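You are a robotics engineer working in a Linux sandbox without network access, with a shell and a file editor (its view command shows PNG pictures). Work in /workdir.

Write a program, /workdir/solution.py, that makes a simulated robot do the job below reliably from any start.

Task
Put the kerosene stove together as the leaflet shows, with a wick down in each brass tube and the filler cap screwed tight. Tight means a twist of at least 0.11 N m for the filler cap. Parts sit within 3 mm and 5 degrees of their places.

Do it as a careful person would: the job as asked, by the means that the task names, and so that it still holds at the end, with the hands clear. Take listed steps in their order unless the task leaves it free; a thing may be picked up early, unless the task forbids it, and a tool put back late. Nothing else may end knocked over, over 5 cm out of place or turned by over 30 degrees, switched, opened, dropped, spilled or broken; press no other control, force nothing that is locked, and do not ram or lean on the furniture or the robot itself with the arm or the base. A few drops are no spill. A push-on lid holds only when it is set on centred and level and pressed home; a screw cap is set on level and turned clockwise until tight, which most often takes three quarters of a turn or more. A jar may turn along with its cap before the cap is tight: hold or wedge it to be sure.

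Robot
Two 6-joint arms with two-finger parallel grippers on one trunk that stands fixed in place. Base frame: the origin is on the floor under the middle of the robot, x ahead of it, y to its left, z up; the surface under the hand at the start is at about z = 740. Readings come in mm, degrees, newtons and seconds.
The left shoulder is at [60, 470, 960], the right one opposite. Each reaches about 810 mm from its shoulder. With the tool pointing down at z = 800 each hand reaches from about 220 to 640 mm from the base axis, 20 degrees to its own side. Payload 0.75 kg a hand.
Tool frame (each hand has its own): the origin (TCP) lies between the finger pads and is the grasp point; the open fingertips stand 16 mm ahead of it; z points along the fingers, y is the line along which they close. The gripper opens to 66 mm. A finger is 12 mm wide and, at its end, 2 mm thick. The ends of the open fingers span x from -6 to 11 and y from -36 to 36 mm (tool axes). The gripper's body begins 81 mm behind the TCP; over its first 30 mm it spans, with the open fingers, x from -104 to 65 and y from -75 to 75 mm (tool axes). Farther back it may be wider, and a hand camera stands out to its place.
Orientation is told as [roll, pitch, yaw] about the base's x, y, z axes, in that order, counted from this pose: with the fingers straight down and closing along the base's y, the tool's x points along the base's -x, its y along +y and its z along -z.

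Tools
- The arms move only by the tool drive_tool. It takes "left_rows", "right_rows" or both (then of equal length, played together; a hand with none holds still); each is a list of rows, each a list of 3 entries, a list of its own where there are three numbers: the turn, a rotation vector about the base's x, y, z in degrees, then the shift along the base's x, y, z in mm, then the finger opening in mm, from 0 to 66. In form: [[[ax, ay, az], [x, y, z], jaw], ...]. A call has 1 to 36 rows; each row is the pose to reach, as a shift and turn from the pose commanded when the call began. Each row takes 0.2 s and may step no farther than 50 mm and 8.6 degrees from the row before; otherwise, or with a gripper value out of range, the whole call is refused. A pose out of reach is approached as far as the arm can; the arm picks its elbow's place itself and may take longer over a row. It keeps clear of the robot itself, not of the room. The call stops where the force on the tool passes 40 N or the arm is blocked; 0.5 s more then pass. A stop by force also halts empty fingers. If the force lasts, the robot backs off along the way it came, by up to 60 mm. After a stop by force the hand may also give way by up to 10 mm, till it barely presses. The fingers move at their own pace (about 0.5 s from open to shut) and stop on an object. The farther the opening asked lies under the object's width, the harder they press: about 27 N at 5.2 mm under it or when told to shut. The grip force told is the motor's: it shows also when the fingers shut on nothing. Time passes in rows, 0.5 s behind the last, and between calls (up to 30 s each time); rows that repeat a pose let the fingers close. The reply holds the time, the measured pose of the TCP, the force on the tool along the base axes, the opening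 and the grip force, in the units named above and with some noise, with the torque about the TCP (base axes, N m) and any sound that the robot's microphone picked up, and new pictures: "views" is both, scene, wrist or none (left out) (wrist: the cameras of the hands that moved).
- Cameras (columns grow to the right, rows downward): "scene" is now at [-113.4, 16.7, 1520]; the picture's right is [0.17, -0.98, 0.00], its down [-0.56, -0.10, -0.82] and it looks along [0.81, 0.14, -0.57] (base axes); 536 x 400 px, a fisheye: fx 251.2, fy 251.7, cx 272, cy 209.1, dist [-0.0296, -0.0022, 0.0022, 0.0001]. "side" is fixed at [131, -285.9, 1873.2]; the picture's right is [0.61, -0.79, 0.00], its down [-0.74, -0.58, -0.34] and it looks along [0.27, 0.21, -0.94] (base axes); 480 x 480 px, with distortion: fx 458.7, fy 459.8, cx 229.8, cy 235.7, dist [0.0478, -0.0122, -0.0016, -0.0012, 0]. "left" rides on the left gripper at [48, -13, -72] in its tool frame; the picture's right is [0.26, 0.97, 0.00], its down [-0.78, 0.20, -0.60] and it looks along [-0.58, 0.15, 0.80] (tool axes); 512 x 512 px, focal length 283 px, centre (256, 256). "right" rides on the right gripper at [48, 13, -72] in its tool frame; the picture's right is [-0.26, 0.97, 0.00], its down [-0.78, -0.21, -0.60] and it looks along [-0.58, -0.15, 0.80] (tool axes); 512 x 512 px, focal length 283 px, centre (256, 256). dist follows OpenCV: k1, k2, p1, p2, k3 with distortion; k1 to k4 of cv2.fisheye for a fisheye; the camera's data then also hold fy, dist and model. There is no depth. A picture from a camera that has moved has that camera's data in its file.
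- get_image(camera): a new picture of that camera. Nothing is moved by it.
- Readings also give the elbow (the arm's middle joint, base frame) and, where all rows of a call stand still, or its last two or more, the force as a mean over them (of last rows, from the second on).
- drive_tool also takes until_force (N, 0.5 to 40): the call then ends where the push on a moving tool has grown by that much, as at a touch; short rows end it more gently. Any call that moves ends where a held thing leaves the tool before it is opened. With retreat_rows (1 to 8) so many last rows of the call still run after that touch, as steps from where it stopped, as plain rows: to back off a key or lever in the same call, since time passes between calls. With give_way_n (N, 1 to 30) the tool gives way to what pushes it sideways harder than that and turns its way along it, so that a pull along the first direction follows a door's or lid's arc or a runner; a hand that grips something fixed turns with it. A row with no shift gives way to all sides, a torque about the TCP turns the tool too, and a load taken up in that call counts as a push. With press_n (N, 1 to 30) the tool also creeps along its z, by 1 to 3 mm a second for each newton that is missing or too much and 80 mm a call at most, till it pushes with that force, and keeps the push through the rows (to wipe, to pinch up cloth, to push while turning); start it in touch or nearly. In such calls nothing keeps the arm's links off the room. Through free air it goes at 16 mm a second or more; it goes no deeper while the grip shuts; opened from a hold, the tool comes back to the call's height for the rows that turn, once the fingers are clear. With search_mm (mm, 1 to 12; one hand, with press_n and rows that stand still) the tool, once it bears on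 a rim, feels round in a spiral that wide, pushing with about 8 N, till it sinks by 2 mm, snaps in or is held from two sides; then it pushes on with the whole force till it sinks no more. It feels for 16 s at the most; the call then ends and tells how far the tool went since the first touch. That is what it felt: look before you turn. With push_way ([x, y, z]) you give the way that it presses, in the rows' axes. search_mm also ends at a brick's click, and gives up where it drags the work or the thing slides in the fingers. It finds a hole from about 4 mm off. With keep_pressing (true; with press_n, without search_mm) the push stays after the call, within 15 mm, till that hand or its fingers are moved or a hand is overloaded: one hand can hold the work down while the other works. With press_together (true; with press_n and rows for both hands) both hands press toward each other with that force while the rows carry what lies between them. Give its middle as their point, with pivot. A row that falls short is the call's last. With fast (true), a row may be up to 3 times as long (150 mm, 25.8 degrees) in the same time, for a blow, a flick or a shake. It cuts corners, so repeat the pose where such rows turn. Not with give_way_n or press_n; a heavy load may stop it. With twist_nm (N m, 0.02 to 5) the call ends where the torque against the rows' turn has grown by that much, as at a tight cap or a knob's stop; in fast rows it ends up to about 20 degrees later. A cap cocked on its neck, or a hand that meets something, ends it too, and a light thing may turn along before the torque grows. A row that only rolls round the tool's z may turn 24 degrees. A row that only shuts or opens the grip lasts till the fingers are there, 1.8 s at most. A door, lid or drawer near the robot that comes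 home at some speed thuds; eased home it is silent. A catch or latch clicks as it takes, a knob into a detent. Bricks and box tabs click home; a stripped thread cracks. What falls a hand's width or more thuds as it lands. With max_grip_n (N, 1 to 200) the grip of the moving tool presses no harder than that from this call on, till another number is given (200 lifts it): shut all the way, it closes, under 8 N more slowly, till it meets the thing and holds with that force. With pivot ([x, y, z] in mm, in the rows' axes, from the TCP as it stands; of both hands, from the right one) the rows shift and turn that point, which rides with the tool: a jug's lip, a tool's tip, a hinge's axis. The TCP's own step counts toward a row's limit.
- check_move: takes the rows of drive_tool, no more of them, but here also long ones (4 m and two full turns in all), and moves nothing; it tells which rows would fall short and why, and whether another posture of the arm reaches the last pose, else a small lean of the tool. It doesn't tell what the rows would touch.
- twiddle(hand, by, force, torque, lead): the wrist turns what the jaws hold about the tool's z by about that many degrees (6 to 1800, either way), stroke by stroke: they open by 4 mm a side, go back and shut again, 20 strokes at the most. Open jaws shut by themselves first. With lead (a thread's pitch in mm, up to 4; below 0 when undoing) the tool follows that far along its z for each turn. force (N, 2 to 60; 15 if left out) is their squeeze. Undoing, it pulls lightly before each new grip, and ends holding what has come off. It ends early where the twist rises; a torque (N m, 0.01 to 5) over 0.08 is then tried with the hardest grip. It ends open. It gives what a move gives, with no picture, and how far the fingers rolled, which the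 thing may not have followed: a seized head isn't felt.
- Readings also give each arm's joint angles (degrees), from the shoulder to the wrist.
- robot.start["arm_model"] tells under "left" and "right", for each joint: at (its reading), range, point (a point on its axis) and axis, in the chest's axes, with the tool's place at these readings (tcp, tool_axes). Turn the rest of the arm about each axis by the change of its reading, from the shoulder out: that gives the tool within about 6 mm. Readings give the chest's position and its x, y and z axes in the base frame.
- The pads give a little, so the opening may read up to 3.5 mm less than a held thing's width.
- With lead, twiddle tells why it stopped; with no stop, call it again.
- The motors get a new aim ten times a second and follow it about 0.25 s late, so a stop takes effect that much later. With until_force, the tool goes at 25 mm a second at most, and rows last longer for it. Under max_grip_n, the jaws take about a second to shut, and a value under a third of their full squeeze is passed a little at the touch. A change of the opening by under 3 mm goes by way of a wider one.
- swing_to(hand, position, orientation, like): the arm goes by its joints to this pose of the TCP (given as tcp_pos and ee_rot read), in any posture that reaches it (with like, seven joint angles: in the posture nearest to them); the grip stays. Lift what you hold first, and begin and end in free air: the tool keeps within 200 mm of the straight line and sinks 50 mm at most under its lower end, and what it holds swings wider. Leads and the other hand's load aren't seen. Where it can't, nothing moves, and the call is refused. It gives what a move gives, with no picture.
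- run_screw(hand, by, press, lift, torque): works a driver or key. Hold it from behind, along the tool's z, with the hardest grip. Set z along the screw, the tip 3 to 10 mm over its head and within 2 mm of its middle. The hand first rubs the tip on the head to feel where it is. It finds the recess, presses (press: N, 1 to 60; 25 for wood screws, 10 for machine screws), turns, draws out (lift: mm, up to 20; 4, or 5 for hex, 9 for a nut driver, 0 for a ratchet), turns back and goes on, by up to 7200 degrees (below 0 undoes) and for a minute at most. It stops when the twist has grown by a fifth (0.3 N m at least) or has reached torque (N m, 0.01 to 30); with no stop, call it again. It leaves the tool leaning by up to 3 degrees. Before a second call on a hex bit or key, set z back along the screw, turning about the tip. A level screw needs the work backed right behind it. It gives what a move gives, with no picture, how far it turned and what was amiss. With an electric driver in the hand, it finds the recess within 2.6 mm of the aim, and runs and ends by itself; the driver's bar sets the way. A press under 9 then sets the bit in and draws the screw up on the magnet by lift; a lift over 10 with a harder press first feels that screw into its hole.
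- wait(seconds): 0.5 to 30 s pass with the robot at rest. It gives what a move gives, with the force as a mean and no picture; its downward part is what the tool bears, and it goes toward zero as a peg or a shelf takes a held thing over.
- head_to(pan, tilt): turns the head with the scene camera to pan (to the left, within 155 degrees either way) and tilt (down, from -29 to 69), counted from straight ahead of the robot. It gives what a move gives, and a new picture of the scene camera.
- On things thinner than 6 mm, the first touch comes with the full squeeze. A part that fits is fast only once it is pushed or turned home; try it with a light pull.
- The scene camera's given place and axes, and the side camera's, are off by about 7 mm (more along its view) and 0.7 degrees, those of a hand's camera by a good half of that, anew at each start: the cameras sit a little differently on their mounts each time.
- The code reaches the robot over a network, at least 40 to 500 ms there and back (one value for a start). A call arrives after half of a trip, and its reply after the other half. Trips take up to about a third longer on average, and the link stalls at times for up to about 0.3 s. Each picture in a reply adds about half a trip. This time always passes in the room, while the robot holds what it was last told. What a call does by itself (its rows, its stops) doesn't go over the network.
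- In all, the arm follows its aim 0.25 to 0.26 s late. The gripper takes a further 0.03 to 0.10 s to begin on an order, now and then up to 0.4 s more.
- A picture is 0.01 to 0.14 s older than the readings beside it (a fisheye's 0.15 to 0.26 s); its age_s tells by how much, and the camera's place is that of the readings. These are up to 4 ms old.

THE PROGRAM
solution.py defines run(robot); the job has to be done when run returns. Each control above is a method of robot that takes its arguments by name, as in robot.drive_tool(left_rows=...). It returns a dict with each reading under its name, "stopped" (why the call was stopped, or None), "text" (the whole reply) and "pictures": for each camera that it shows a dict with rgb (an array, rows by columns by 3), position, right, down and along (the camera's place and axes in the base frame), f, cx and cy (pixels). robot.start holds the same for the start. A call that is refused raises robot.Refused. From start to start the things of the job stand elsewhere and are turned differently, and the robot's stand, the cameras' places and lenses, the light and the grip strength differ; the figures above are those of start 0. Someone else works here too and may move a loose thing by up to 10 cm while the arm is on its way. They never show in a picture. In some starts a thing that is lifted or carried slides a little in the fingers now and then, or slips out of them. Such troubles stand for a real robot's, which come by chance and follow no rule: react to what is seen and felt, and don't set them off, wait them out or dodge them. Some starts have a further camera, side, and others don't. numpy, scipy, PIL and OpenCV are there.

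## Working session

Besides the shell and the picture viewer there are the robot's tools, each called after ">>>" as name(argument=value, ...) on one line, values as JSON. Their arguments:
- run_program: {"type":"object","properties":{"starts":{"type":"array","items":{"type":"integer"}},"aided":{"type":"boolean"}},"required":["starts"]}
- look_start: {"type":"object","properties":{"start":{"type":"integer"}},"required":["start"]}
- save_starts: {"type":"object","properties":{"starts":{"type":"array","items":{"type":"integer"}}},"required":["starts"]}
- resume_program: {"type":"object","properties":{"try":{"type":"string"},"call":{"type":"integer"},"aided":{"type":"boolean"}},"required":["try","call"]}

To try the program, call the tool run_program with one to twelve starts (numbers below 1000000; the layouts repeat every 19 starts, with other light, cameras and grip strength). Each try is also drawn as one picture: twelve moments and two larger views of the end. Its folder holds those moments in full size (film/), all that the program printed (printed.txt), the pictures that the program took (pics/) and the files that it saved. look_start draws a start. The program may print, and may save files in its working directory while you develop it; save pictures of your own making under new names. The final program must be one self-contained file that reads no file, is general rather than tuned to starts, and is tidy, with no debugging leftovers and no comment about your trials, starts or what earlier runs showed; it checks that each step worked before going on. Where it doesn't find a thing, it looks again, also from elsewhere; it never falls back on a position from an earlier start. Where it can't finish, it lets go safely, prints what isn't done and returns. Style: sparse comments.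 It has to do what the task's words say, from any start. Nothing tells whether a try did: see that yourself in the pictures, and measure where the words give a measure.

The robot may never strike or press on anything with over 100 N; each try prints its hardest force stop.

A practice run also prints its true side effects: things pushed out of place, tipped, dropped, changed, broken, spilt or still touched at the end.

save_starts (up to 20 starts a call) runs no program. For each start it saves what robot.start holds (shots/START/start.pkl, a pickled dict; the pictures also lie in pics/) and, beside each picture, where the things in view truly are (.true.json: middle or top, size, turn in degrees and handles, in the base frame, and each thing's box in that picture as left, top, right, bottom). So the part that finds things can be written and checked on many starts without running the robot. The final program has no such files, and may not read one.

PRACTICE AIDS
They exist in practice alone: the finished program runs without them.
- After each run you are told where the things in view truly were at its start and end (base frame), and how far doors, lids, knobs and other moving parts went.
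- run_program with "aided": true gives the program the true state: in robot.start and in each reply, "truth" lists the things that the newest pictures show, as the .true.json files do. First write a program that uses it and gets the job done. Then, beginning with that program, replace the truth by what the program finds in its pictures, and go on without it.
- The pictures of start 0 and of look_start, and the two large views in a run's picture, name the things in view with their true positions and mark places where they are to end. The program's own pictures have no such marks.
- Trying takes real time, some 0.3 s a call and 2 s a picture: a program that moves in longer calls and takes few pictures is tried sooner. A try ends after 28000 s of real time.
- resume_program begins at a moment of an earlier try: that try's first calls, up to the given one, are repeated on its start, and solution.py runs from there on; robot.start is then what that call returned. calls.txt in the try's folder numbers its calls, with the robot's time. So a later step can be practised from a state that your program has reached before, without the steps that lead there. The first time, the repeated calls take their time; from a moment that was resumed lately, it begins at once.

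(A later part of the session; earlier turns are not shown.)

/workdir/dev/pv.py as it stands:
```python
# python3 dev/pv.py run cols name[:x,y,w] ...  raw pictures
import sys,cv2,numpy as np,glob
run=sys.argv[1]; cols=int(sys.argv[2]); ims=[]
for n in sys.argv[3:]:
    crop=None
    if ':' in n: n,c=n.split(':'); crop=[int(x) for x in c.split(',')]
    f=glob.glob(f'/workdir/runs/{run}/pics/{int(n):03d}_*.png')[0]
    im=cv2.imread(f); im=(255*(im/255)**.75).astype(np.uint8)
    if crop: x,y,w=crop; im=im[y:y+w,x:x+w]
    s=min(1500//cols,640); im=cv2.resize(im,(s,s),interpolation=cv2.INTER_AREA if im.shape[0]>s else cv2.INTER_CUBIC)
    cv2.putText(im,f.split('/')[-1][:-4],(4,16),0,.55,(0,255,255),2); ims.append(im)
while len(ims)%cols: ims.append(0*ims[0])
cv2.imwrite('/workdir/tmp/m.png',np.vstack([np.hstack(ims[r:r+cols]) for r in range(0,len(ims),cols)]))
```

>>> run_program(starts=[414,500,502,504,506,508,510,512,514,516,518,520])

```text
start 414: the program ran to its end; ended at 1340 s after 572 calls; force stops 0; side effects: none; picture: runs/041_start414/film.png
truly, at the start (base frame, mm): stove tank middle [418.0, -77.0, 841.0], turned -86.0 degrees; stove wick middle [323.0, 180.0, 774.0], turned -117.0 degrees; stove wick middle [307.0, 148.0, 774.0], turned -117.0 degrees; stove wick middle [291.0, 116.0, 774.0], turned -117.0 degrees; stove wick middle [359.0, 162.0, 774.0], turned -117.0 degrees; stove wick middle [343.0, 130.0, 774.0], turned -117.0 degrees; stove wick middle [327.0, 98.0, 774.0], turned -117.0 degrees; narrow pierced sleeve middle [404.0, -257.0, 776.0], turned -60.0 degrees; wide pierced sleeve middle [448.0, 253.0, 778.0], turned 87.0 degrees; heat shield middle [510.0, 125.0, 786.0], turned -90.0 degrees; pan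 support middle [502.0, -412.0, 751.0], turned 173.0 degrees; filler cap middle [305.0, -380.0, 748.0], turned -1.0 degrees; wick block middle [325.0, 139.0, 753.0], turned -117.0 degrees; leaflet middle [689.0, -80.0, 873.0], turned -90.0 degrees; tube cap middle [294.0, 486.0, 755.0], turned -90.0 degrees; steaming tube middle [405.0, 560.0, 802.0], turned -90.0 degrees
truly, at the end (base frame, mm): stove tank middle [417.0, -81.0, 841.0], turned -84.0 degrees; stove wick middle [389.0, -101.0, 840.0], turned -165.0 degrees; stove wick middle [444.0, -61.0, 840.0], turned -133.0 degrees; stove wick middle [448.0, -95.0, 840.0], turned -143.0 degrees; stove wick middle [385.0, -67.0, 840.0], turned -173.0 degrees; stove wick middle [413.0, -47.0, 840.0], turned -133.0 degrees; stove wick middle [420.0, -115.0, 840.0], turned 156.0 degrees; narrow pierced sleeve middle [416.0, -81.0, 868.0], turned -63.0 degrees; wide pierced sleeve middle [416.0, -81.0, 870.0], turned 4.0 degrees; heat shield middle [417.0, -81.0, 878.0], turned -54.0 degrees; pan support middle [411.0, -94.0, 941.0], turned 157.0 degrees; filler cap middle [325.0, -91.0, 807.0], turned -12.0 degrees; steaming tube middle [405.0, 560.0, 802.0], turned -90.0 degrees; steaming tube middle [510.0, 530.0, 802.0], turned -90.0 degrees; tube cap middle [294.0, 486.0, 755.0], turned -90.0 degrees; tube cap middle [282.0, 578.0, 755.0], turned -90.0 degrees
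Trouble: the tank is not where it was
Trouble: the tank is not where it was
Trouble: the tank is not where it was
The stove is put together.

start 500: the program ran to its end; ended at 3937 s after 1055 calls; force stops 0; side effects: stove outer on the floor; picture: runs/041_start500/film.png
truly, at the start (base frame, mm): stove tank middle [516.0, -168.0, 841.0], turned -63.0 degrees; stove wick middle [376.0, 97.0, 774.0], turned -92.0 degrees; stove wick middle [375.0, 61.0, 774.0], turned -92.0 degrees; stove wick middle [374.0, 25.0, 774.0], turned -92.0 degrees; stove wick middle [416.0, 96.0, 774.0], turned -92.0 degrees; stove wick middle [415.0, 60.0, 774.0], turned -92.0 degrees; stove wick middle [414.0, 24.0, 774.0], turned -92.0 degrees; narrow pierced sleeve middle [333.0, -386.0, 776.0], turned 78.0 degrees; wide pierced sleeve middle [381.0, 308.0, 778.0], turned -64.0 degrees; heat shield middle [539.0, 111.0, 786.0], turned -28.0 degrees; pan support middle [645.0, -459.0, 751.0], turned -85.0 degrees; filler cap middle [405.0, 186.0, 748.0], turned -143.0 degrees; wick block middle [395.0, 60.0, 753.0], turned -92.0 degrees; tube cap middle [394.0, 436.0, 755.0], turned -90.0 degrees
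truly, at the end (base frame, mm): stove tank middle [516.0, -169.0, 841.0], turned -63.0 degrees; stove wick middle [498.0, -197.0, 840.0], turned -157.0 degrees; stove wick middle [550.0, -171.0, 840.0], turned -123.0 degrees; stove wick middle [535.0, -140.0, 840.0], turned -114.0 degrees; stove wick middle [532.0, -198.0, 840.0], turned -160.0 degrees; stove wick middle [481.0, -167.0, 840.0], turned -112.0 degrees; stove wick middle [500.0, -138.0, 840.0], turned -85.0 degrees; narrow pierced sleeve middle [515.0, -169.0, 868.0], turned 65.0 degrees; wide pierced sleeve middle [150.0, -397.0, 38.0], turned -137.0 degrees; heat shield middle [539.0, 111.0, 786.0], turned -28.0 degrees; pan support middle [645.0, -459.0, 751.0], turned -85.0 degrees; filler cap middle [434.0, -211.0, 807.0], turned 172.0 degrees; tube cap middle [382.0, 528.0, 755.0], turned -90.0 degrees; steaming tube middle [505.0, 510.0, 802.0], turned -90.0 degrees; tube cap middle [394.0, 436.0, 755.0], turned -90.0 degrees; tube cap middle [370.0, 620.0, 755.0], turned -90.0 degrees
Trouble: the left arm was stopped: stopped in row 9 (left hand): the held thing left the tool; the commanded pose is now the measured one
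Trouble: the filler cap is the other way round
Trouble: the wide sleeve is not where it was
Trouble: the right arm was stopped: stopped in row 9 (right hand): the held thing left the tool; the commanded pose is now the measured one
Trouble: the wide sleeve is nowhere to be seen
Trouble: the wide sleeve is nowhere to be seen
Not done: put in the wide sleeve; put in the heat shield; put in the pan support

start 502: the program ran to its end; ended at 3006 s after 868 calls; force stops 0; side effects: none; picture: runs/041_start502/film.png
truly, at the start (base frame, mm): stove tank middle [481.0, -24.0, 841.0], turned -89.0 degrees; stove wick middle [322.0, 229.0, 774.0], turned -97.0 degrees; stove wick middle [317.0, 194.0, 774.0], turned -97.0 degrees; stove wick middle [313.0, 158.0, 774.0], turned -97.0 degrees; stove wick middle [361.0, 225.0, 774.0], turned -97.0 degrees; stove wick middle [357.0, 189.0, 774.0], turned -97.0 degrees; stove wick middle [353.0, 153.0, 774.0], turned -97.0 degrees; narrow pierced sleeve middle [286.0, -147.0, 776.0], turned 13.0 degrees; wide pierced sleeve middle [532.0, 337.0, 778.0], turned 98.0 degrees; heat shield middle [560.0, 175.0, 786.0], turned -90.0 degrees; pan support middle [485.0, -292.0, 751.0], turned 173.0 degrees; filler cap middle [272.0, -48.0, 748.0], turned 25.0 degrees; wick block middle [337.0, 191.0, 753.0], turned -97.0 degrees; tube cap middle [344.0, 536.0, 755.0], turned -90.0 degrees; steaming tube middle [455.0, 610.0, 802.0], turned -90.0 degrees; steaming tube middle [560.0, 580.0, 802.0], turned -90.0 degrees
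truly, at the end (base frame, mm): stove tank middle [478.0, -30.0, 841.0], turned -86.0 degrees; stove wick middle [450.0, -49.0, 840.0], turned -142.0 degrees; stove wick middle [509.0, -45.0, 840.0], turned -121.0 degrees; stove wick middle [507.0, -11.0, 840.0], turned -126.0 degrees; stove wick middle [480.0, -64.0, 840.0], turned -57.0 degrees; stove wick middle [448.0, -15.0, 840.0], turned -79.0 degrees; stove wick middle [476.0, 4.0, 840.0], turned -48.0 degrees; narrow pierced sleeve middle [478.0, -30.0, 868.0], turned -42.0 degrees; wide pierced sleeve middle [477.0, -30.0, 870.0], turned 20.0 degrees; heat shield middle [478.0, -28.0, 878.0], turned -146.0 degrees; pan support middle [448.0, -152.0, 803.0], turned 10.0 degrees; filler cap middle [386.0, -36.0, 807.0], turned 149.0 degrees; steaming tube middle [455.0, 610.0, 802.0], turned -90.0 degrees; tube cap middle [344.0, 536.0, 755.0], turned -90.0 degrees; tube cap middle [332.0, 628.0, 755.0], turned -90.0 degrees; steaming tube middle [560.0, 580.0, 802.0], turned -90.0 degrees
Trouble: the right arm was stopped: stopped in row 24 (right hand): the held thing left the tool; the commanded pose is now the measured one
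Trouble: the pan support is nowhere to be seen
Trouble: the pan support is nowhere to be seen
Not done: put in the pan support

start 504: the program ran to its end; ended at 1431 s after 617 calls; force stops 0; side effects: none; picture: runs/041_start504/film.png
truly, at the start (base frame, mm): stove tank middle [525.0, -80.0, 841.0], turned -90.0 degrees; stove wick middle [349.0, 178.0, 774.0], turned -89.0 degrees; stove wick middle [350.0, 142.0, 774.0], turned -89.0 degrees; stove wick middle [350.0, 106.0, 774.0], turned -89.0 degrees; stove wick middle [389.0, 178.0, 774.0], turned -89.0 degrees; stove wick middle [390.0, 142.0, 774.0], turned -89.0 degrees; stove wick middle [390.0, 106.0, 774.0], turned -89.0 degrees; narrow pierced sleeve middle [323.0, -315.0, 776.0], turned 147.0 degrees; wide pierced sleeve middle [404.0, 299.0, 778.0], turned 52.0 degrees; heat shield middle [610.0, 125.0, 786.0], turned -90.0 degrees; pan support middle [488.0, -349.0, 751.0], turned -172.0 degrees; filler cap middle [463.0, 104.0, 748.0], turned 120.0 degrees; wick block middle [370.0, 142.0, 753.0], turned -89.0 degrees; tube cap middle [394.0, 486.0, 755.0], turned -90.0 degrees; steaming tube middle [505.0, 560.0, 802.0], turned -90.0 degrees; steaming tube middle [610.0, 530.0, 802.0], turned -90.0 degrees
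truly, at the end (base frame, mm): stove tank middle [514.0, -88.0, 841.0], turned -86.0 degrees; stove wick middle [486.0, -106.0, 840.0], turned -169.0 degrees; stove wick middle [516.0, -122.0, 840.0], turned 179.0 degrees; stove wick middle [544.0, -103.0, 840.0], turned -87.0 degrees; stove wick middle [483.0, -73.0, 840.0], turned -136.0 degrees; stove wick middle [542.0, -69.0, 840.0], turned -115.0 degrees; stove wick middle [512.0, -54.0, 840.0], turned -131.0 degrees; narrow pierced sleeve middle [513.0, -87.0, 868.0], turned -163.0 degrees; wide pierced sleeve middle [514.0, -88.0, 870.0], turned 36.0 degrees; heat shield middle [513.0, -87.0, 878.0], turned -120.0 degrees; pan support middle [526.0, -87.0, 941.0], turned -86.0 degrees; filler cap middle [422.0, -94.0, 807.0], turned 178.0 degrees; steaming tube middle [505.0, 560.0, 802.0], turned -90.0 degrees; tube cap middle [394.0, 486.0, 755.0], turned -90.0 degrees; tube cap middle [382.0, 578.0, 755.0], turned -90.0 degrees; tube cap middle [370.0, 670.0, 755.0], turned -90.0 degrees
Trouble: the fingers missed the wide sleeve
The stove is put together.

start 506: the program ran to its end; ended at 1285 s after 587 calls; force stops 0; side effects: none; picture: runs/041_start506/film.png
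truly, at the start (base frame, mm): stove tank middle [507.0, 18.0, 841.0], turned -87.0 degrees; stove wick middle [325.0, 324.0, 774.0], turned -89.0 degrees; stove wick middle [326.0, 288.0, 774.0], turned -89.0 degrees; stove wick middle [326.0, 252.0, 774.0], turned -89.0 degrees; stove wick middle [365.0, 324.0, 774.0], turned -89.0 degrees; stove wick middle [366.0, 288.0, 774.0], turned -89.0 degrees; stove wick middle [366.0, 253.0, 774.0], turned -89.0 degrees; narrow pierced sleeve middle [330.0, -78.0, 776.0], turned -95.0 degrees; wide pierced sleeve middle [522.0, 456.0, 778.0], turned -92.0 degrees; heat shield middle [515.0, 254.0, 786.0], turned -114.0 degrees; pan support middle [431.0, -249.0, 751.0], turned -168.0 degrees; filler cap middle [274.0, 187.0, 748.0], turned 153.0 degrees; wick block middle [346.0, 288.0, 753.0], turned -89.0 degrees; tube cap middle [344.0, 586.0, 755.0], turned -90.0 degrees; steaming tube middle [455.0, 660.0, 802.0], turned -90.0 degrees; steaming tube middle [560.0, 630.0, 802.0], turned -90.0 degrees
truly, at the end (base frame, mm): stove tank middle [506.0, 19.0, 841.0], turned -88.0 degrees; stove wick middle [477.0, 35.0, 840.0], turned -19.0 degrees; stove wick middle [537.0, 3.0, 840.0], turned -136.0 degrees; stove wick middle [536.0, 37.0, 840.0], turned -28.0 degrees; stove wick middle [507.0, -15.0, 840.0], turned -57.0 degrees; stove wick middle [478.0, 1.0, 840.0], turned -155.0 degrees; stove wick middle [505.0, 54.0, 840.0], turned -49.0 degrees; narrow pierced sleeve middle [507.0, 20.0, 868.0], turned -81.0 degrees; wide pierced sleeve middle [506.0, 19.0, 870.0], turned 180.0 degrees; heat shield middle [507.0, 19.0, 878.0], turned -81.0 degrees; pan support middle [519.0, 20.0, 941.0], turned -89.0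 degrees; filler cap middle [415.0, 17.0, 807.0], turned -114.0 degrees; tube cap middle [344.0, 586.0, 755.0], turned -90.0 degrees; steaming tube middle [455.0, 660.0, 802.0], turned -90.0 degrees; tube cap middle [332.0, 678.0, 755.0], turned -90.0 degrees; steaming tube middle [560.0, 630.0, 802.0], turned -90.0 degrees
Trouble: the narrow sleeve is not where it was
The stove is put together.

start 508: the program ran to its end; ended at 1242 s after 541 calls; force stops 0; side effects: none; picture: runs/041_start508/film.png
truly, at the start (base frame, mm): stove tank middle [451.0, -37.0, 841.0], turned -88.0 degrees; stove wick middle [303.0, 196.0, 774.0], turned -63.0 degrees; stove wick middle [320.0, 164.0, 774.0], turned -63.0 degrees; stove wick middle [336.0, 132.0, 774.0], turned -63.0 degrees; stove wick middle [339.0, 215.0, 774.0], turned -63.0 degrees; stove wick middle [355.0, 182.0, 774.0], turned -63.0 degrees; stove wick middle [372.0, 150.0, 774.0], turned -63.0 degrees; narrow pierced sleeve middle [283.0, -12.0, 776.0], turned 17.0 degrees; wide pierced sleeve middle [518.0, 328.0, 778.0], turned -12.0 degrees; heat shield middle [499.0, 187.0, 786.0], turned -88.0 degrees; pan support middle [479.0, -300.0, 751.0], turned 55.0 degrees; filler cap middle [284.0, 67.0, 748.0], turned 110.0 degrees; wick block middle [338.0, 173.0, 753.0], turned -63.0 degrees; leaflet middle [739.0, -30.0, 873.0], turned -90.0 degrees
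truly, at the end (base frame, mm): stove tank middle [446.0, -45.0, 841.0], turned -87.0 degrees; stove wick middle [418.0, -64.0, 840.0], turned -110.0 degrees; stove wick middle [476.0, -61.0, 840.0], turned -109.0 degrees; stove wick middle [474.0, -27.0, 840.0], turned -75.0 degrees; stove wick middle [448.0, -79.0, 840.0], turned -27.0 degrees; stove wick middle [445.0, -12.0, 840.0], turned -24.0 degrees; stove wick middle [416.0, -29.0, 840.0], turned -49.0 degrees; narrow pierced sleeve middle [446.0, -45.0, 868.0], turned 9.0 degrees; wide pierced sleeve middle [446.0, -45.0, 870.0], turned -42.0 degrees; heat shield middle [445.0, -45.0, 878.0], turned -147.0 degrees; pan support middle [440.0, -57.0, 941.0], turned 153.0 degrees; filler cap middle [354.0, -50.0, 807.0], turned 48.0 degrees; steaming tube middle [455.0, 610.0, 802.0], turned -90.0 degrees; tube cap middle [344.0, 536.0, 755.0], turned -90.0 degrees; tube cap middle [332.0, 628.0, 755.0], turned -90.0 degrees; steaming tube middle [560.0, 580.0, 802.0], turned -90.0 degrees
The stove is put together.

start 510: the program ran to its end; ended at 1567 s after 753 calls; force stops 0; side effects: none; picture: runs/041_start510/film.png
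truly, at the start (base frame, mm): stove tank middle [478.0, -130.0, 841.0], turned 89.0 degrees; stove wick middle [282.0, 109.0, 774.0], turned -91.0 degrees; stove wick middle [281.0, 73.0, 774.0], turned -91.0 degrees; stove wick middle [281.0, 37.0, 774.0], turned -91.0 degrees; stove wick middle [322.0, 108.0, 774.0], turned -91.0 degrees; stove wick middle [321.0, 72.0, 774.0], turned -91.0 degrees; stove wick middle [321.0, 36.0, 774.0], turned -91.0 degrees; narrow pierced sleeve middle [310.0, -130.0, 776.0], turned -107.0 degrees; wide pierced sleeve middle [448.0, 253.0, 778.0], turned -72.0 degrees; heat shield middle [658.0, 183.0, 786.0], turned -90.0 degrees; pan support middle [479.0, -390.0, 751.0], turned -135.0 degrees; filler cap middle [451.0, 33.0, 748.0], turned -158.0 degrees; wick block middle [301.0, 73.0, 753.0], turned -91.0 degrees
truly, at the end (base frame, mm): stove tank middle [462.0, -147.0, 841.0], turned 44.0 degrees; stove wick middle [495.0, -156.0, 840.0], turned -125.0 degrees; stove wick middle [429.0, -138.0, 840.0], turned -114.0 degrees; stove wick middle [437.0, -171.0, 840.0], turned -127.0 degrees; stove wick middle [454.0, -114.0, 840.0], turned -114.0 degrees; stove wick middle [486.0, -123.0, 840.0], turned -126.0 degrees; stove wick middle [470.0, -180.0, 840.0], turned -116.0 degrees; narrow pierced sleeve middle [461.0, -147.0, 868.0], turned -132.0 degrees; wide pierced sleeve middle [461.0, -147.0, 870.0], turned -177.0 degrees; heat shield middle [461.0, -147.0, 878.0], turned -169.0 degrees; pan support middle [473.0, -143.0, 941.0], turned -76.0 degrees; filler cap middle [526.0, -213.0, 807.0], turned 118.0 degrees; steaming tube middle [455.0, 510.0, 802.0], turned -90.0 degrees; tube cap middle [332.0,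 528.0, 755.0], turned -90.0 degrees; tube cap middle [344.0, 436.0, 755.0], turned -90.0 degrees; tube cap middle [320.0, 620.0, 755.0], turned -90.0 degrees
The stove is put together.

start 512: the program ran to its end; ended at 1347 s after 635 calls; force stops 0; side effects: none; picture: runs/041_start512/film.png
truly, at the start (base frame, mm): stove tank middle [576.0, -24.0, 841.0], turned -89.0 degrees; stove wick middle [487.0, 232.0, 774.0], turned -94.0 degrees; stove wick middle [484.0, 197.0, 774.0], turned -94.0 degrees; stove wick middle [482.0, 161.0, 774.0], turned -94.0 degrees; stove wick middle [527.0, 230.0, 774.0], turned -94.0 degrees; stove wick middle [524.0, 194.0, 774.0], turned -94.0 degrees; stove wick middle [522.0, 158.0, 774.0], turned -94.0 degrees; narrow pierced sleeve middle [407.0, 57.0, 776.0], turned 119.0 degrees; wide pierced sleeve middle [547.0, 348.0, 778.0], turned 40.0 degrees; heat shield middle [634.0, 175.0, 786.0], turned -90.0 degrees; pan support middle [534.0, -330.0, 751.0], turned -84.0 degrees; filler cap middle [422.0, -128.0, 748.0], turned 94.0 degrees; wick block middle [504.0, 195.0, 753.0], turned -94.0 degrees; tube cap middle [444.0, 536.0, 755.0], turned -90.0 degrees
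truly, at the end (base frame, mm): stove tank middle [490.0, -4.0, 841.0], turned -126.0 degrees; stove wick middle [525.0, -8.0, 840.0], turned -164.0 degrees; stove wick middle [457.0, -1.0, 840.0], turned -146.0 degrees; stove wick middle [477.0, 27.0, 840.0], turned -146.0 degrees; stove wick middle [504.0, -35.0, 840.0], turned -50.0 degrees; stove wick middle [471.0, -32.0, 840.0], turned -114.0 degrees; stove wick middle [510.0, 23.0, 840.0], turned -56.0 degrees; narrow pierced sleeve middle [491.0, -4.0, 868.0], turned 101.0 degrees; wide pierced sleeve middle [492.0, -5.0, 870.0], turned -35.0 degrees; heat shield middle [490.0, -5.0, 878.0], turned -150.0 degrees; pan support middle [500.0, -12.0, 941.0], turned -126.0 degrees; filler cap middle [416.0, 49.0, 807.0], turned 8.0 degrees; tube cap middle [444.0, 536.0, 755.0], turned -90.0 degrees; tube cap middle [432.0, 628.0, 755.0], turned -90.0 degrees; steaming tube middle [555.0, 610.0, 802.0], turned -90.0 degrees; tube cap middle [420.0, 720.0, 755.0], turned -90.0 degrees
Trouble: the wick does not go down into its place
The stove is put together.

start 514: the program ran to its end; ended at 1364 s after 629 calls; force stops 0; side effects: none; picture: runs/041_start514/film.png
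truly, at the start (base frame, mm): stove tank middle [487.0, -101.0, 841.0], turned -180.0 degrees; stove wick middle [339.0, 184.0, 774.0], turned -106.0 degrees; stove wick middle [329.0, 149.0, 774.0], turned -106.0 degrees; stove wick middle [319.0, 114.0, 774.0], turned -106.0 degrees; stove wick middle [377.0, 173.0, 774.0], turned -106.0 degrees; stove wick middle [368.0, 138.0, 774.0], turned -106.0 degrees; stove wick middle [358.0, 103.0, 774.0], turned -106.0 degrees; narrow pierced sleeve middle [311.0, -153.0, 776.0], turned -46.0 degrees; wide pierced sleeve middle [521.0, 338.0, 778.0], turned 85.0 degrees; heat shield middle [510.0, 125.0, 786.0], turned 96.0 degrees; pan support middle [487.0, -346.0, 751.0], turned 89.0 degrees; filler cap middle [342.0, 40.0, 748.0], turned 180.0 degrees; wick block middle [348.0, 144.0, 753.0], turned -106.0 degrees
truly, at the end (base frame, mm): stove tank middle [485.0, -98.0, 841.0], turned -180.0 degrees; stove wick middle [469.0, -68.0, 840.0], turned 178.0 degrees; stove wick middle [503.0, -127.0, 840.0], turned -174.0 degrees; stove wick middle [468.0, -127.0, 840.0], turned -130.0 degrees; stove wick middle [503.0, -68.0, 840.0], turned -81.0 degrees; stove wick middle [520.0, -97.0, 840.0], turned -131.0 degrees; stove wick middle [451.0, -97.0, 840.0], turned -131.0 degrees; narrow pierced sleeve middle [485.0, -97.0, 868.0], turned -56.0 degrees; wide pierced sleeve middle [485.0, -98.0, 870.0], turned 28.0 degrees; heat shield middle [485.0, -98.0, 878.0], turned 119.0 degrees; pan support middle [473.0, -92.0, 941.0], turned 60.0 degrees; filler cap middle [485.0, -6.0, 807.0], turned 55.0 degrees; steaming tube middle [455.0, 610.0, 802.0], turned -90.0 degrees; tube cap middle [344.0, 536.0, 755.0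], turned -90.0 degrees; tube cap middle [332.0, 628.0, 755.0], turned -90.0 degrees; steaming tube middle [560.0, 580.0, 802.0], turned -90.0 degrees
The stove is put together.

start 516: the program ran to its end; ended at 1451 s after 659 calls; force stops 0; side effects: none; picture: runs/041_start516/film.png
truly, at the start (base frame, mm): stove tank middle [545.0, -99.0, 841.0], turned -86.0 degrees; stove wick middle [351.0, 143.0, 774.0], turned -108.0 degrees; stove wick middle [340.0, 108.0, 774.0], turned -108.0 degrees; stove wick middle [329.0, 74.0, 774.0], turned -108.0 degrees; stove wick middle [389.0, 130.0, 774.0], turned -108.0 degrees; stove wick middle [378.0, 96.0, 774.0], turned -108.0 degrees; stove wick middle [367.0, 62.0, 774.0], turned -108.0 degrees; narrow pierced sleeve middle [363.0, -192.0, 776.0], turned 170.0 degrees; wide pierced sleeve middle [463.0, 316.0, 778.0], turned -102.0 degrees; heat shield middle [583.0, 144.0, 786.0], turned -8.0 degrees; pan support middle [523.0, -413.0, 751.0], turned 35.0 degrees; filler cap middle [368.0, 236.0, 748.0], turned 52.0 degrees; wick block middle [359.0, 102.0, 753.0], turned -108.0 degrees
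truly, at the end (base frame, mm): stove tank middle [545.0, -102.0, 841.0], turned -85.0 degrees; stove wick middle [573.0, -83.0, 840.0], turned -145.0 degrees; stove wick middle [514.0, -88.0, 840.0], turned -124.0 degrees; stove wick middle [518.0, -121.0, 840.0], turned -113.0 degrees; stove wick middle [543.0, -68.0, 840.0], turned -143.0 degrees; stove wick middle [576.0, -116.0, 840.0], turned -134.0 degrees; stove wick middle [549.0, -135.0, 840.0], turned -137.0 degrees; narrow pierced sleeve middle [545.0, -102.0, 868.0], turned 125.0 degrees; wide pierced sleeve middle [545.0, -102.0, 870.0], turned 165.0 degrees; heat shield middle [545.0, -102.0, 878.0], turned -3.0 degrees; pan support middle [538.0, -92.0, 941.0], turned 36.0 degrees; filler cap middle [454.0, -110.0, 807.0], turned -34.0 degrees; tube cap middle [394.0, 486.0, 755.0], turned -90.0 degrees; steaming tube middle [505.0, 560.0, 802.0], turned -90.0 degrees; tube cap middle [382.0, 578.0, 755.0], turned -90.0 degrees; tube cap middle [370.0, 670.0, 755.0], turned -90.0 degrees
The stove is put together.

start 518: the program ran to its end; ended at 1395 s after 604 calls; force stops 0; side effects: none; picture: runs/041_start518/film.png
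truly, at the start (base frame, mm): stove tank middle [463.0, -77.0, 841.0], turned -91.0 degrees; stove wick middle [295.0, 216.0, 774.0], turned -75.0 degrees; stove wick middle [304.0, 181.0, 774.0], turned -75.0 degrees; stove wick middle [313.0, 146.0, 774.0], turned -75.0 degrees; stove wick middle [334.0, 226.0, 774.0], turned -75.0 degrees; stove wick middle [343.0, 191.0, 774.0], turned -75.0 degrees; stove wick middle [352.0, 156.0, 774.0], turned -75.0 degrees; narrow pierced sleeve middle [290.0, -86.0, 776.0], turned 165.0 degrees; wide pierced sleeve middle [519.0, 331.0, 778.0], turned 11.0 degrees; heat shield middle [553.0, 129.0, 786.0], turned -94.0 degrees; pan support middle [487.0, -348.0, 751.0], turned 166.0 degrees; filler cap middle [303.0, 83.0, 748.0], turned -156.0 degrees; wick block middle [324.0, 186.0, 753.0], turned -75.0 degrees; tube cap middle [344.0, 486.0, 755.0], turned -90.0 degrees; leaflet middle [739.0, -80.0, 873.0], turned -90.0 degrees; steaming tube middle [455.0, 560.0, 802.0], turned -90.0 degrees
truly, at the end (base frame, mm): stove tank middle [459.0, -79.0, 841.0], turned -91.0 degrees; stove wick middle [430.0, -62.0, 840.0], turned -81.0 degrees; stove wick middle [460.0, -44.0, 840.0], turned -49.0 degrees; stove wick middle [489.0, -61.0, 840.0], turned -99.0 degrees; stove wick middle [430.0, -96.0, 840.0], turned -59.0 degrees; stove wick middle [459.0, -113.0, 840.0], turned -142.0 degrees; stove wick middle [488.0, -96.0, 840.0], turned -42.0 degrees; narrow pierced sleeve middle [458.0, -78.0, 868.0], turned 145.0 degrees; wide pierced sleeve middle [459.0, -79.0, 870.0], turned 29.0 degrees; heat shield middle [458.0, -79.0, 878.0], turned -42.0 degrees; pan support middle [471.0, -79.0, 941.0], turned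 -91.0 degrees; filler cap middle [367.0, -78.0, 807.0], turned 139.0 degrees; steaming tube middle [455.0, 560.0, 802.0], turned -90.0 degrees; tube cap middle [344.0, 486.0, 755.0], turned -90.0 degrees; tube cap middle [332.0, 578.0, 755.0], turned -90.0 degrees; tube cap middle [320.0, 670.0, 755.0], turned -90.0 degrees
The stove is put together.

start 520: the program ran to its end; ended at 1308 s after 592 calls; force stops 0; side effects: none; picture: runs/041_start520/film.png
truly, at the start (base frame, mm): stove tank middle [542.0, -93.0, 841.0], turned -84.0 degrees; stove wick middle [451.0, 235.0, 774.0], turned -117.0 degrees; stove wick middle [434.0, 203.0, 774.0], turned -117.0 degrees; stove wick middle [418.0, 171.0, 774.0], turned -117.0 degrees; stove wick middle [487.0, 217.0, 774.0], turned -117.0 degrees; stove wick middle [470.0, 185.0, 774.0], turned -117.0 degrees; stove wick middle [454.0, 153.0, 774.0], turned -117.0 degrees; narrow pierced sleeve middle [355.0, 40.0, 776.0], turned -27.0 degrees; wide pierced sleeve middle [635.0, 263.0, 778.0], turned 12.0 degrees; heat shield middle [610.0, 125.0, 786.0], turned -90.0 degrees; pan support middle [540.0, -353.0, 751.0], turned 18.0 degrees; filler cap middle [368.0, -209.0, 748.0], turned 116.0 degrees; wick block middle [452.0, 194.0, 753.0], turned -117.0 degrees
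truly, at the end (base frame, mm): stove tank middle [489.0, -14.0, 841.0], turned -86.0 degrees; stove wick middle [517.0, 6.0, 840.0], turned -135.0 degrees; stove wick middle [459.0, 1.0, 840.0], turned -126.0 degrees; stove wick middle [487.0, 20.0, 840.0], turned 155.0 degrees; stove wick middle [520.0, -28.0, 840.0], turned -48.0 degrees; stove wick middle [462.0, -34.0, 840.0], turned -107.0 degrees; stove wick middle [492.0, -48.0, 840.0], turned -155.0 degrees; narrow pierced sleeve middle [490.0, -14.0, 868.0], turned -14.0 degrees; wide pierced sleeve middle [489.0, -14.0, 870.0], turned -17.0 degrees; heat shield middle [489.0, -14.0, 878.0], turned -139.0 degrees; pan support middle [484.0, -26.0, 941.0], turned 154.0 degrees; filler cap middle [398.0, -21.0, 807.0], turned 80.0 degrees; tube cap middle [382.0, 578.0, 755.0], turned -90.0 degrees; tube cap middle [394.0, 486.0, 755.0], turned -90.0 degrees; steaming tube middle [505.0, 560.0, 802.0], turned -90.0 degrees; tube cap middle [370.0, 670.0, 755.0], turned -90.0 degrees
Trouble: the heat shield is not where it was
The stove is put together.
```

```bash
cd /workdir; for r in 414 500 502; do echo $r; ls runs/041_start$r/pics | grep png | sed 's/.png//' | sort -n | grep -B7 -A2 scene | tr '\n' ' '; echo; grep -B5 head_to runs/041_start$r/calls.txt | tr '\n' ';' | cut -c1-900; echo; done
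```

```text
414
000_left 000_right 000_scene 000_side 006_scene 009_right 014_left -- 494_right 495_left 498_right 502_left 504_left 511_left 516_left 518_scene 520_right 523_left 525_scene 527_right 530_left 532_scene 534_right 538_right 
1 2.2 s drive_tool;2 4.4 s drive_tool;3 9.1 s drive_tool;4 13.4 s drive_tool;5 14.8 s head_to;--;460 1060.0 s drive_tool;461 1062.7 s drive_tool;462 1069.2 s drive_tool;463 1069.5 s get_image;464 1076.6 s drive_tool;465 1077.8 s head_to;--;467 1083.9 s get_image;468 1090.5 s drive_tool;469 1097.2 s drive_tool;470 1097.4 s get_image;471 1104.6 s drive_tool;472 1105.8 s head_to;--;474 1111.8 s get_image;475 1118.0 s drive_tool;476 1124.7 s drive_tool;477 1125.0 s get_image;478 1132.1 s drive_tool;479 1133.3 s head_to;

500
000_left 000_right 000_scene 000_side 006_scene 009_right 014_left -- 051_left 053_left 056_left 058_left 061_left 063_left 069_left 077_scene 079_left 082_left -- 578_left 582_right 583_left 592_right 593_left 599_right 601_right 604_scene 606_right 608_right 610_right 612_right 616_right 623_right 625_right 627_right 630_scene 632_left 634_left -- 877_left 879_left 881_left 883_left 887_right 889_right 891_right 893_scene 895_left 897_left 
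1 2.0 s drive_tool;2 4.2 s drive_tool;3 8.8 s drive_tool;4 13.4 s drive_tool;5 14.5 s head_to;--;53 163.8 s drive_tool;54 166.3 s drive_tool;55 167.7 s drive_tool;56 171.8 s drive_tool;57 176.2 s drive_tool;58 177.3 s head_to;--;545 1268.2 s get_image;546 1271.6 s drive_tool;547 1271.6 s get_image;548 1277.7 s drive_tool;549 1283.1 s drive_tool;550 1284.1 s head_to;--;570 1340.6 s drive_tool;571 1340.7 s get_image;572 1346.2 s drive_tool;573 1346.2 s get_image;574 1353.2 s drive_tool;575 1354.2 s head_to;--;821 2693.8 s drive_tool;822 2693.8 s get_image;823 2699.4 s drive_tool;824 2699.5 s get_image;825 2706.2 s drive_tool;826 2707.3 s head_to;

502
000_left 000_right 000_scene 000_side 006_scene 009_right 014_left -- 572_right 576_right 578_right 584_right 594_right 596_right 598_right 600_scene 602_right 604_right -- 761_left 763_left 765_left 767_left 770_right 772_right 774_right 777_scene 779_right 781_right 
1 2.1 s drive_tool;2 4.4 s drive_tool;3 9.8 s drive_tool;4 14.3 s drive_tool;5 15.9 s head_to;--;538 1315.7 s drive_tool;539 1316.0 s get_image;540 1322.9 s drive_tool;541 1323.2 s get_image;542 1330.0 s drive_tool;543 1331.3 s head_to;--;706 2169.6 s drive_tool;707 2170.0 s get_image;708 2176.9 s drive_tool;709 2177.2 s get_image;710 2183.6 s drive_tool;711 2185.0 s head_to;
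```

View /workdir/runs/041_start502/film.png

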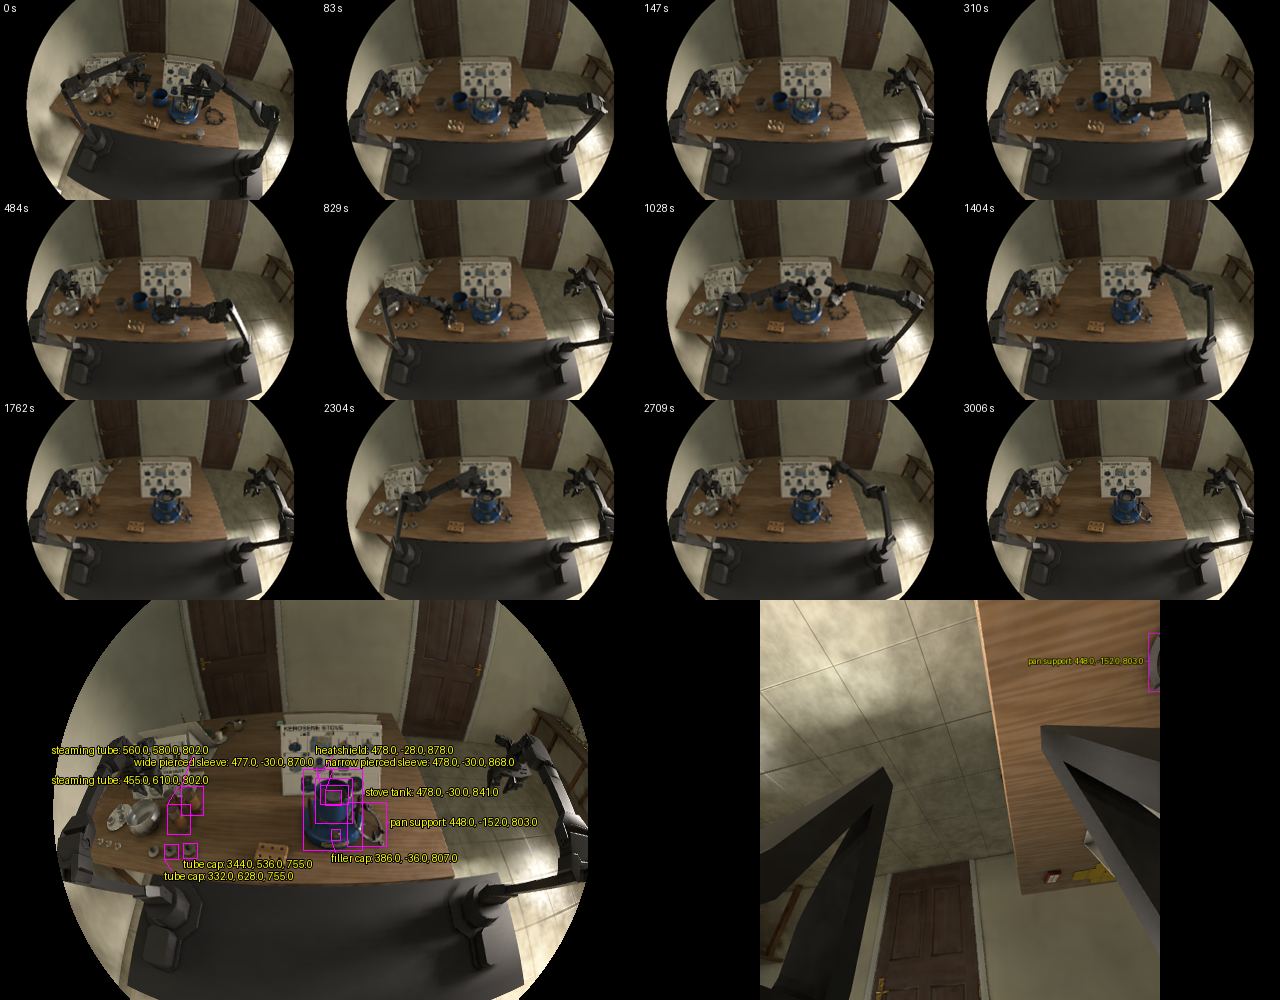

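```bash
cd /workdir; python3 dev/pv.py 041_start414 4 516 523 530 538; cp tmp/m.png tmp/m1.png; python3 dev/pv.py 041_start500 4 616 623 630 082; cp tmp/m.png tmp/m2.png; python3 dev/pv.py 041_start502 4 584 594 598 602; python3 - <<'E'
import cv2,numpy as np
cv2.imwrite('/workdir/tmp/m.png',np.vstack([cv2.imread('/workdir/tmp/%s.png'%n) for n in ('m1','m2','m')]))
E
```

```text
(no output)
```

View /workdir/tmp/m.png

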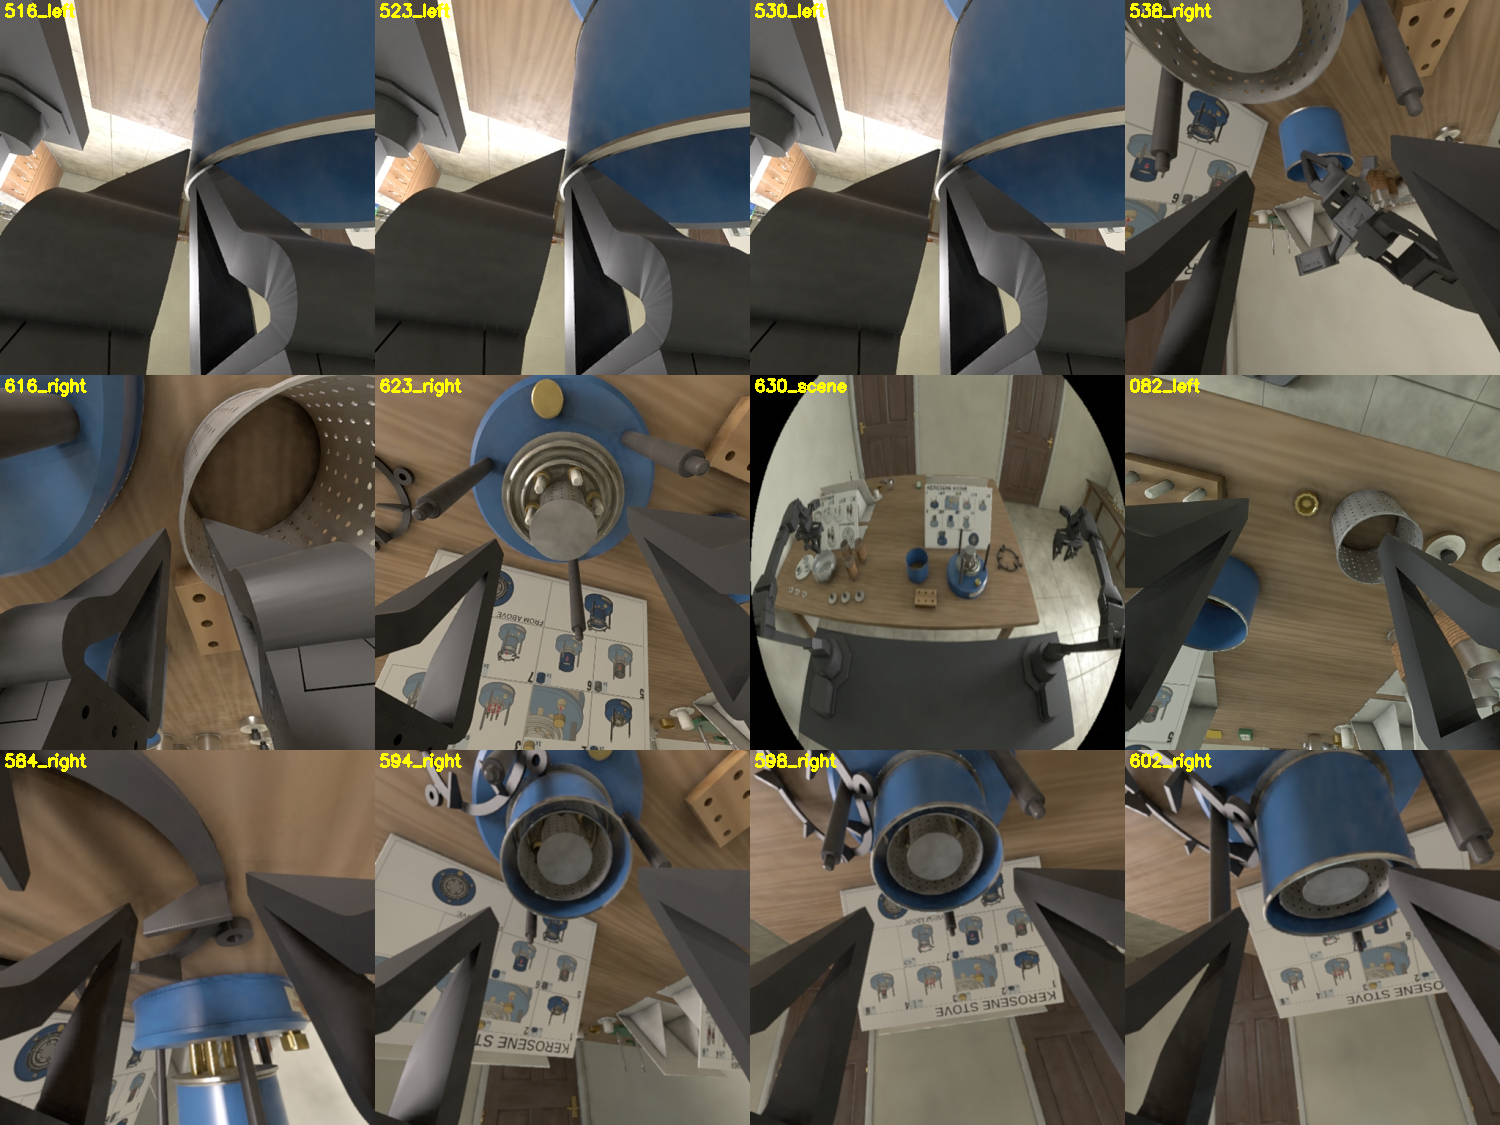

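```bash
cd /workdir; cmp solution.py runs/041_start520/solution.py && echo "solution.py is the tested file"; grep -c -E "open\(|imwrite|truth|pickle" solution.py; grep -n "print(" solution.py; pgrep -af sim2.py
```

```text
solution.py is the tested file
0
1802:                print("Trouble:", trouble)
1830:        print("Not done: " + "; ".join(name for name, _ in steps) if steps else "The stove is put together.")
```

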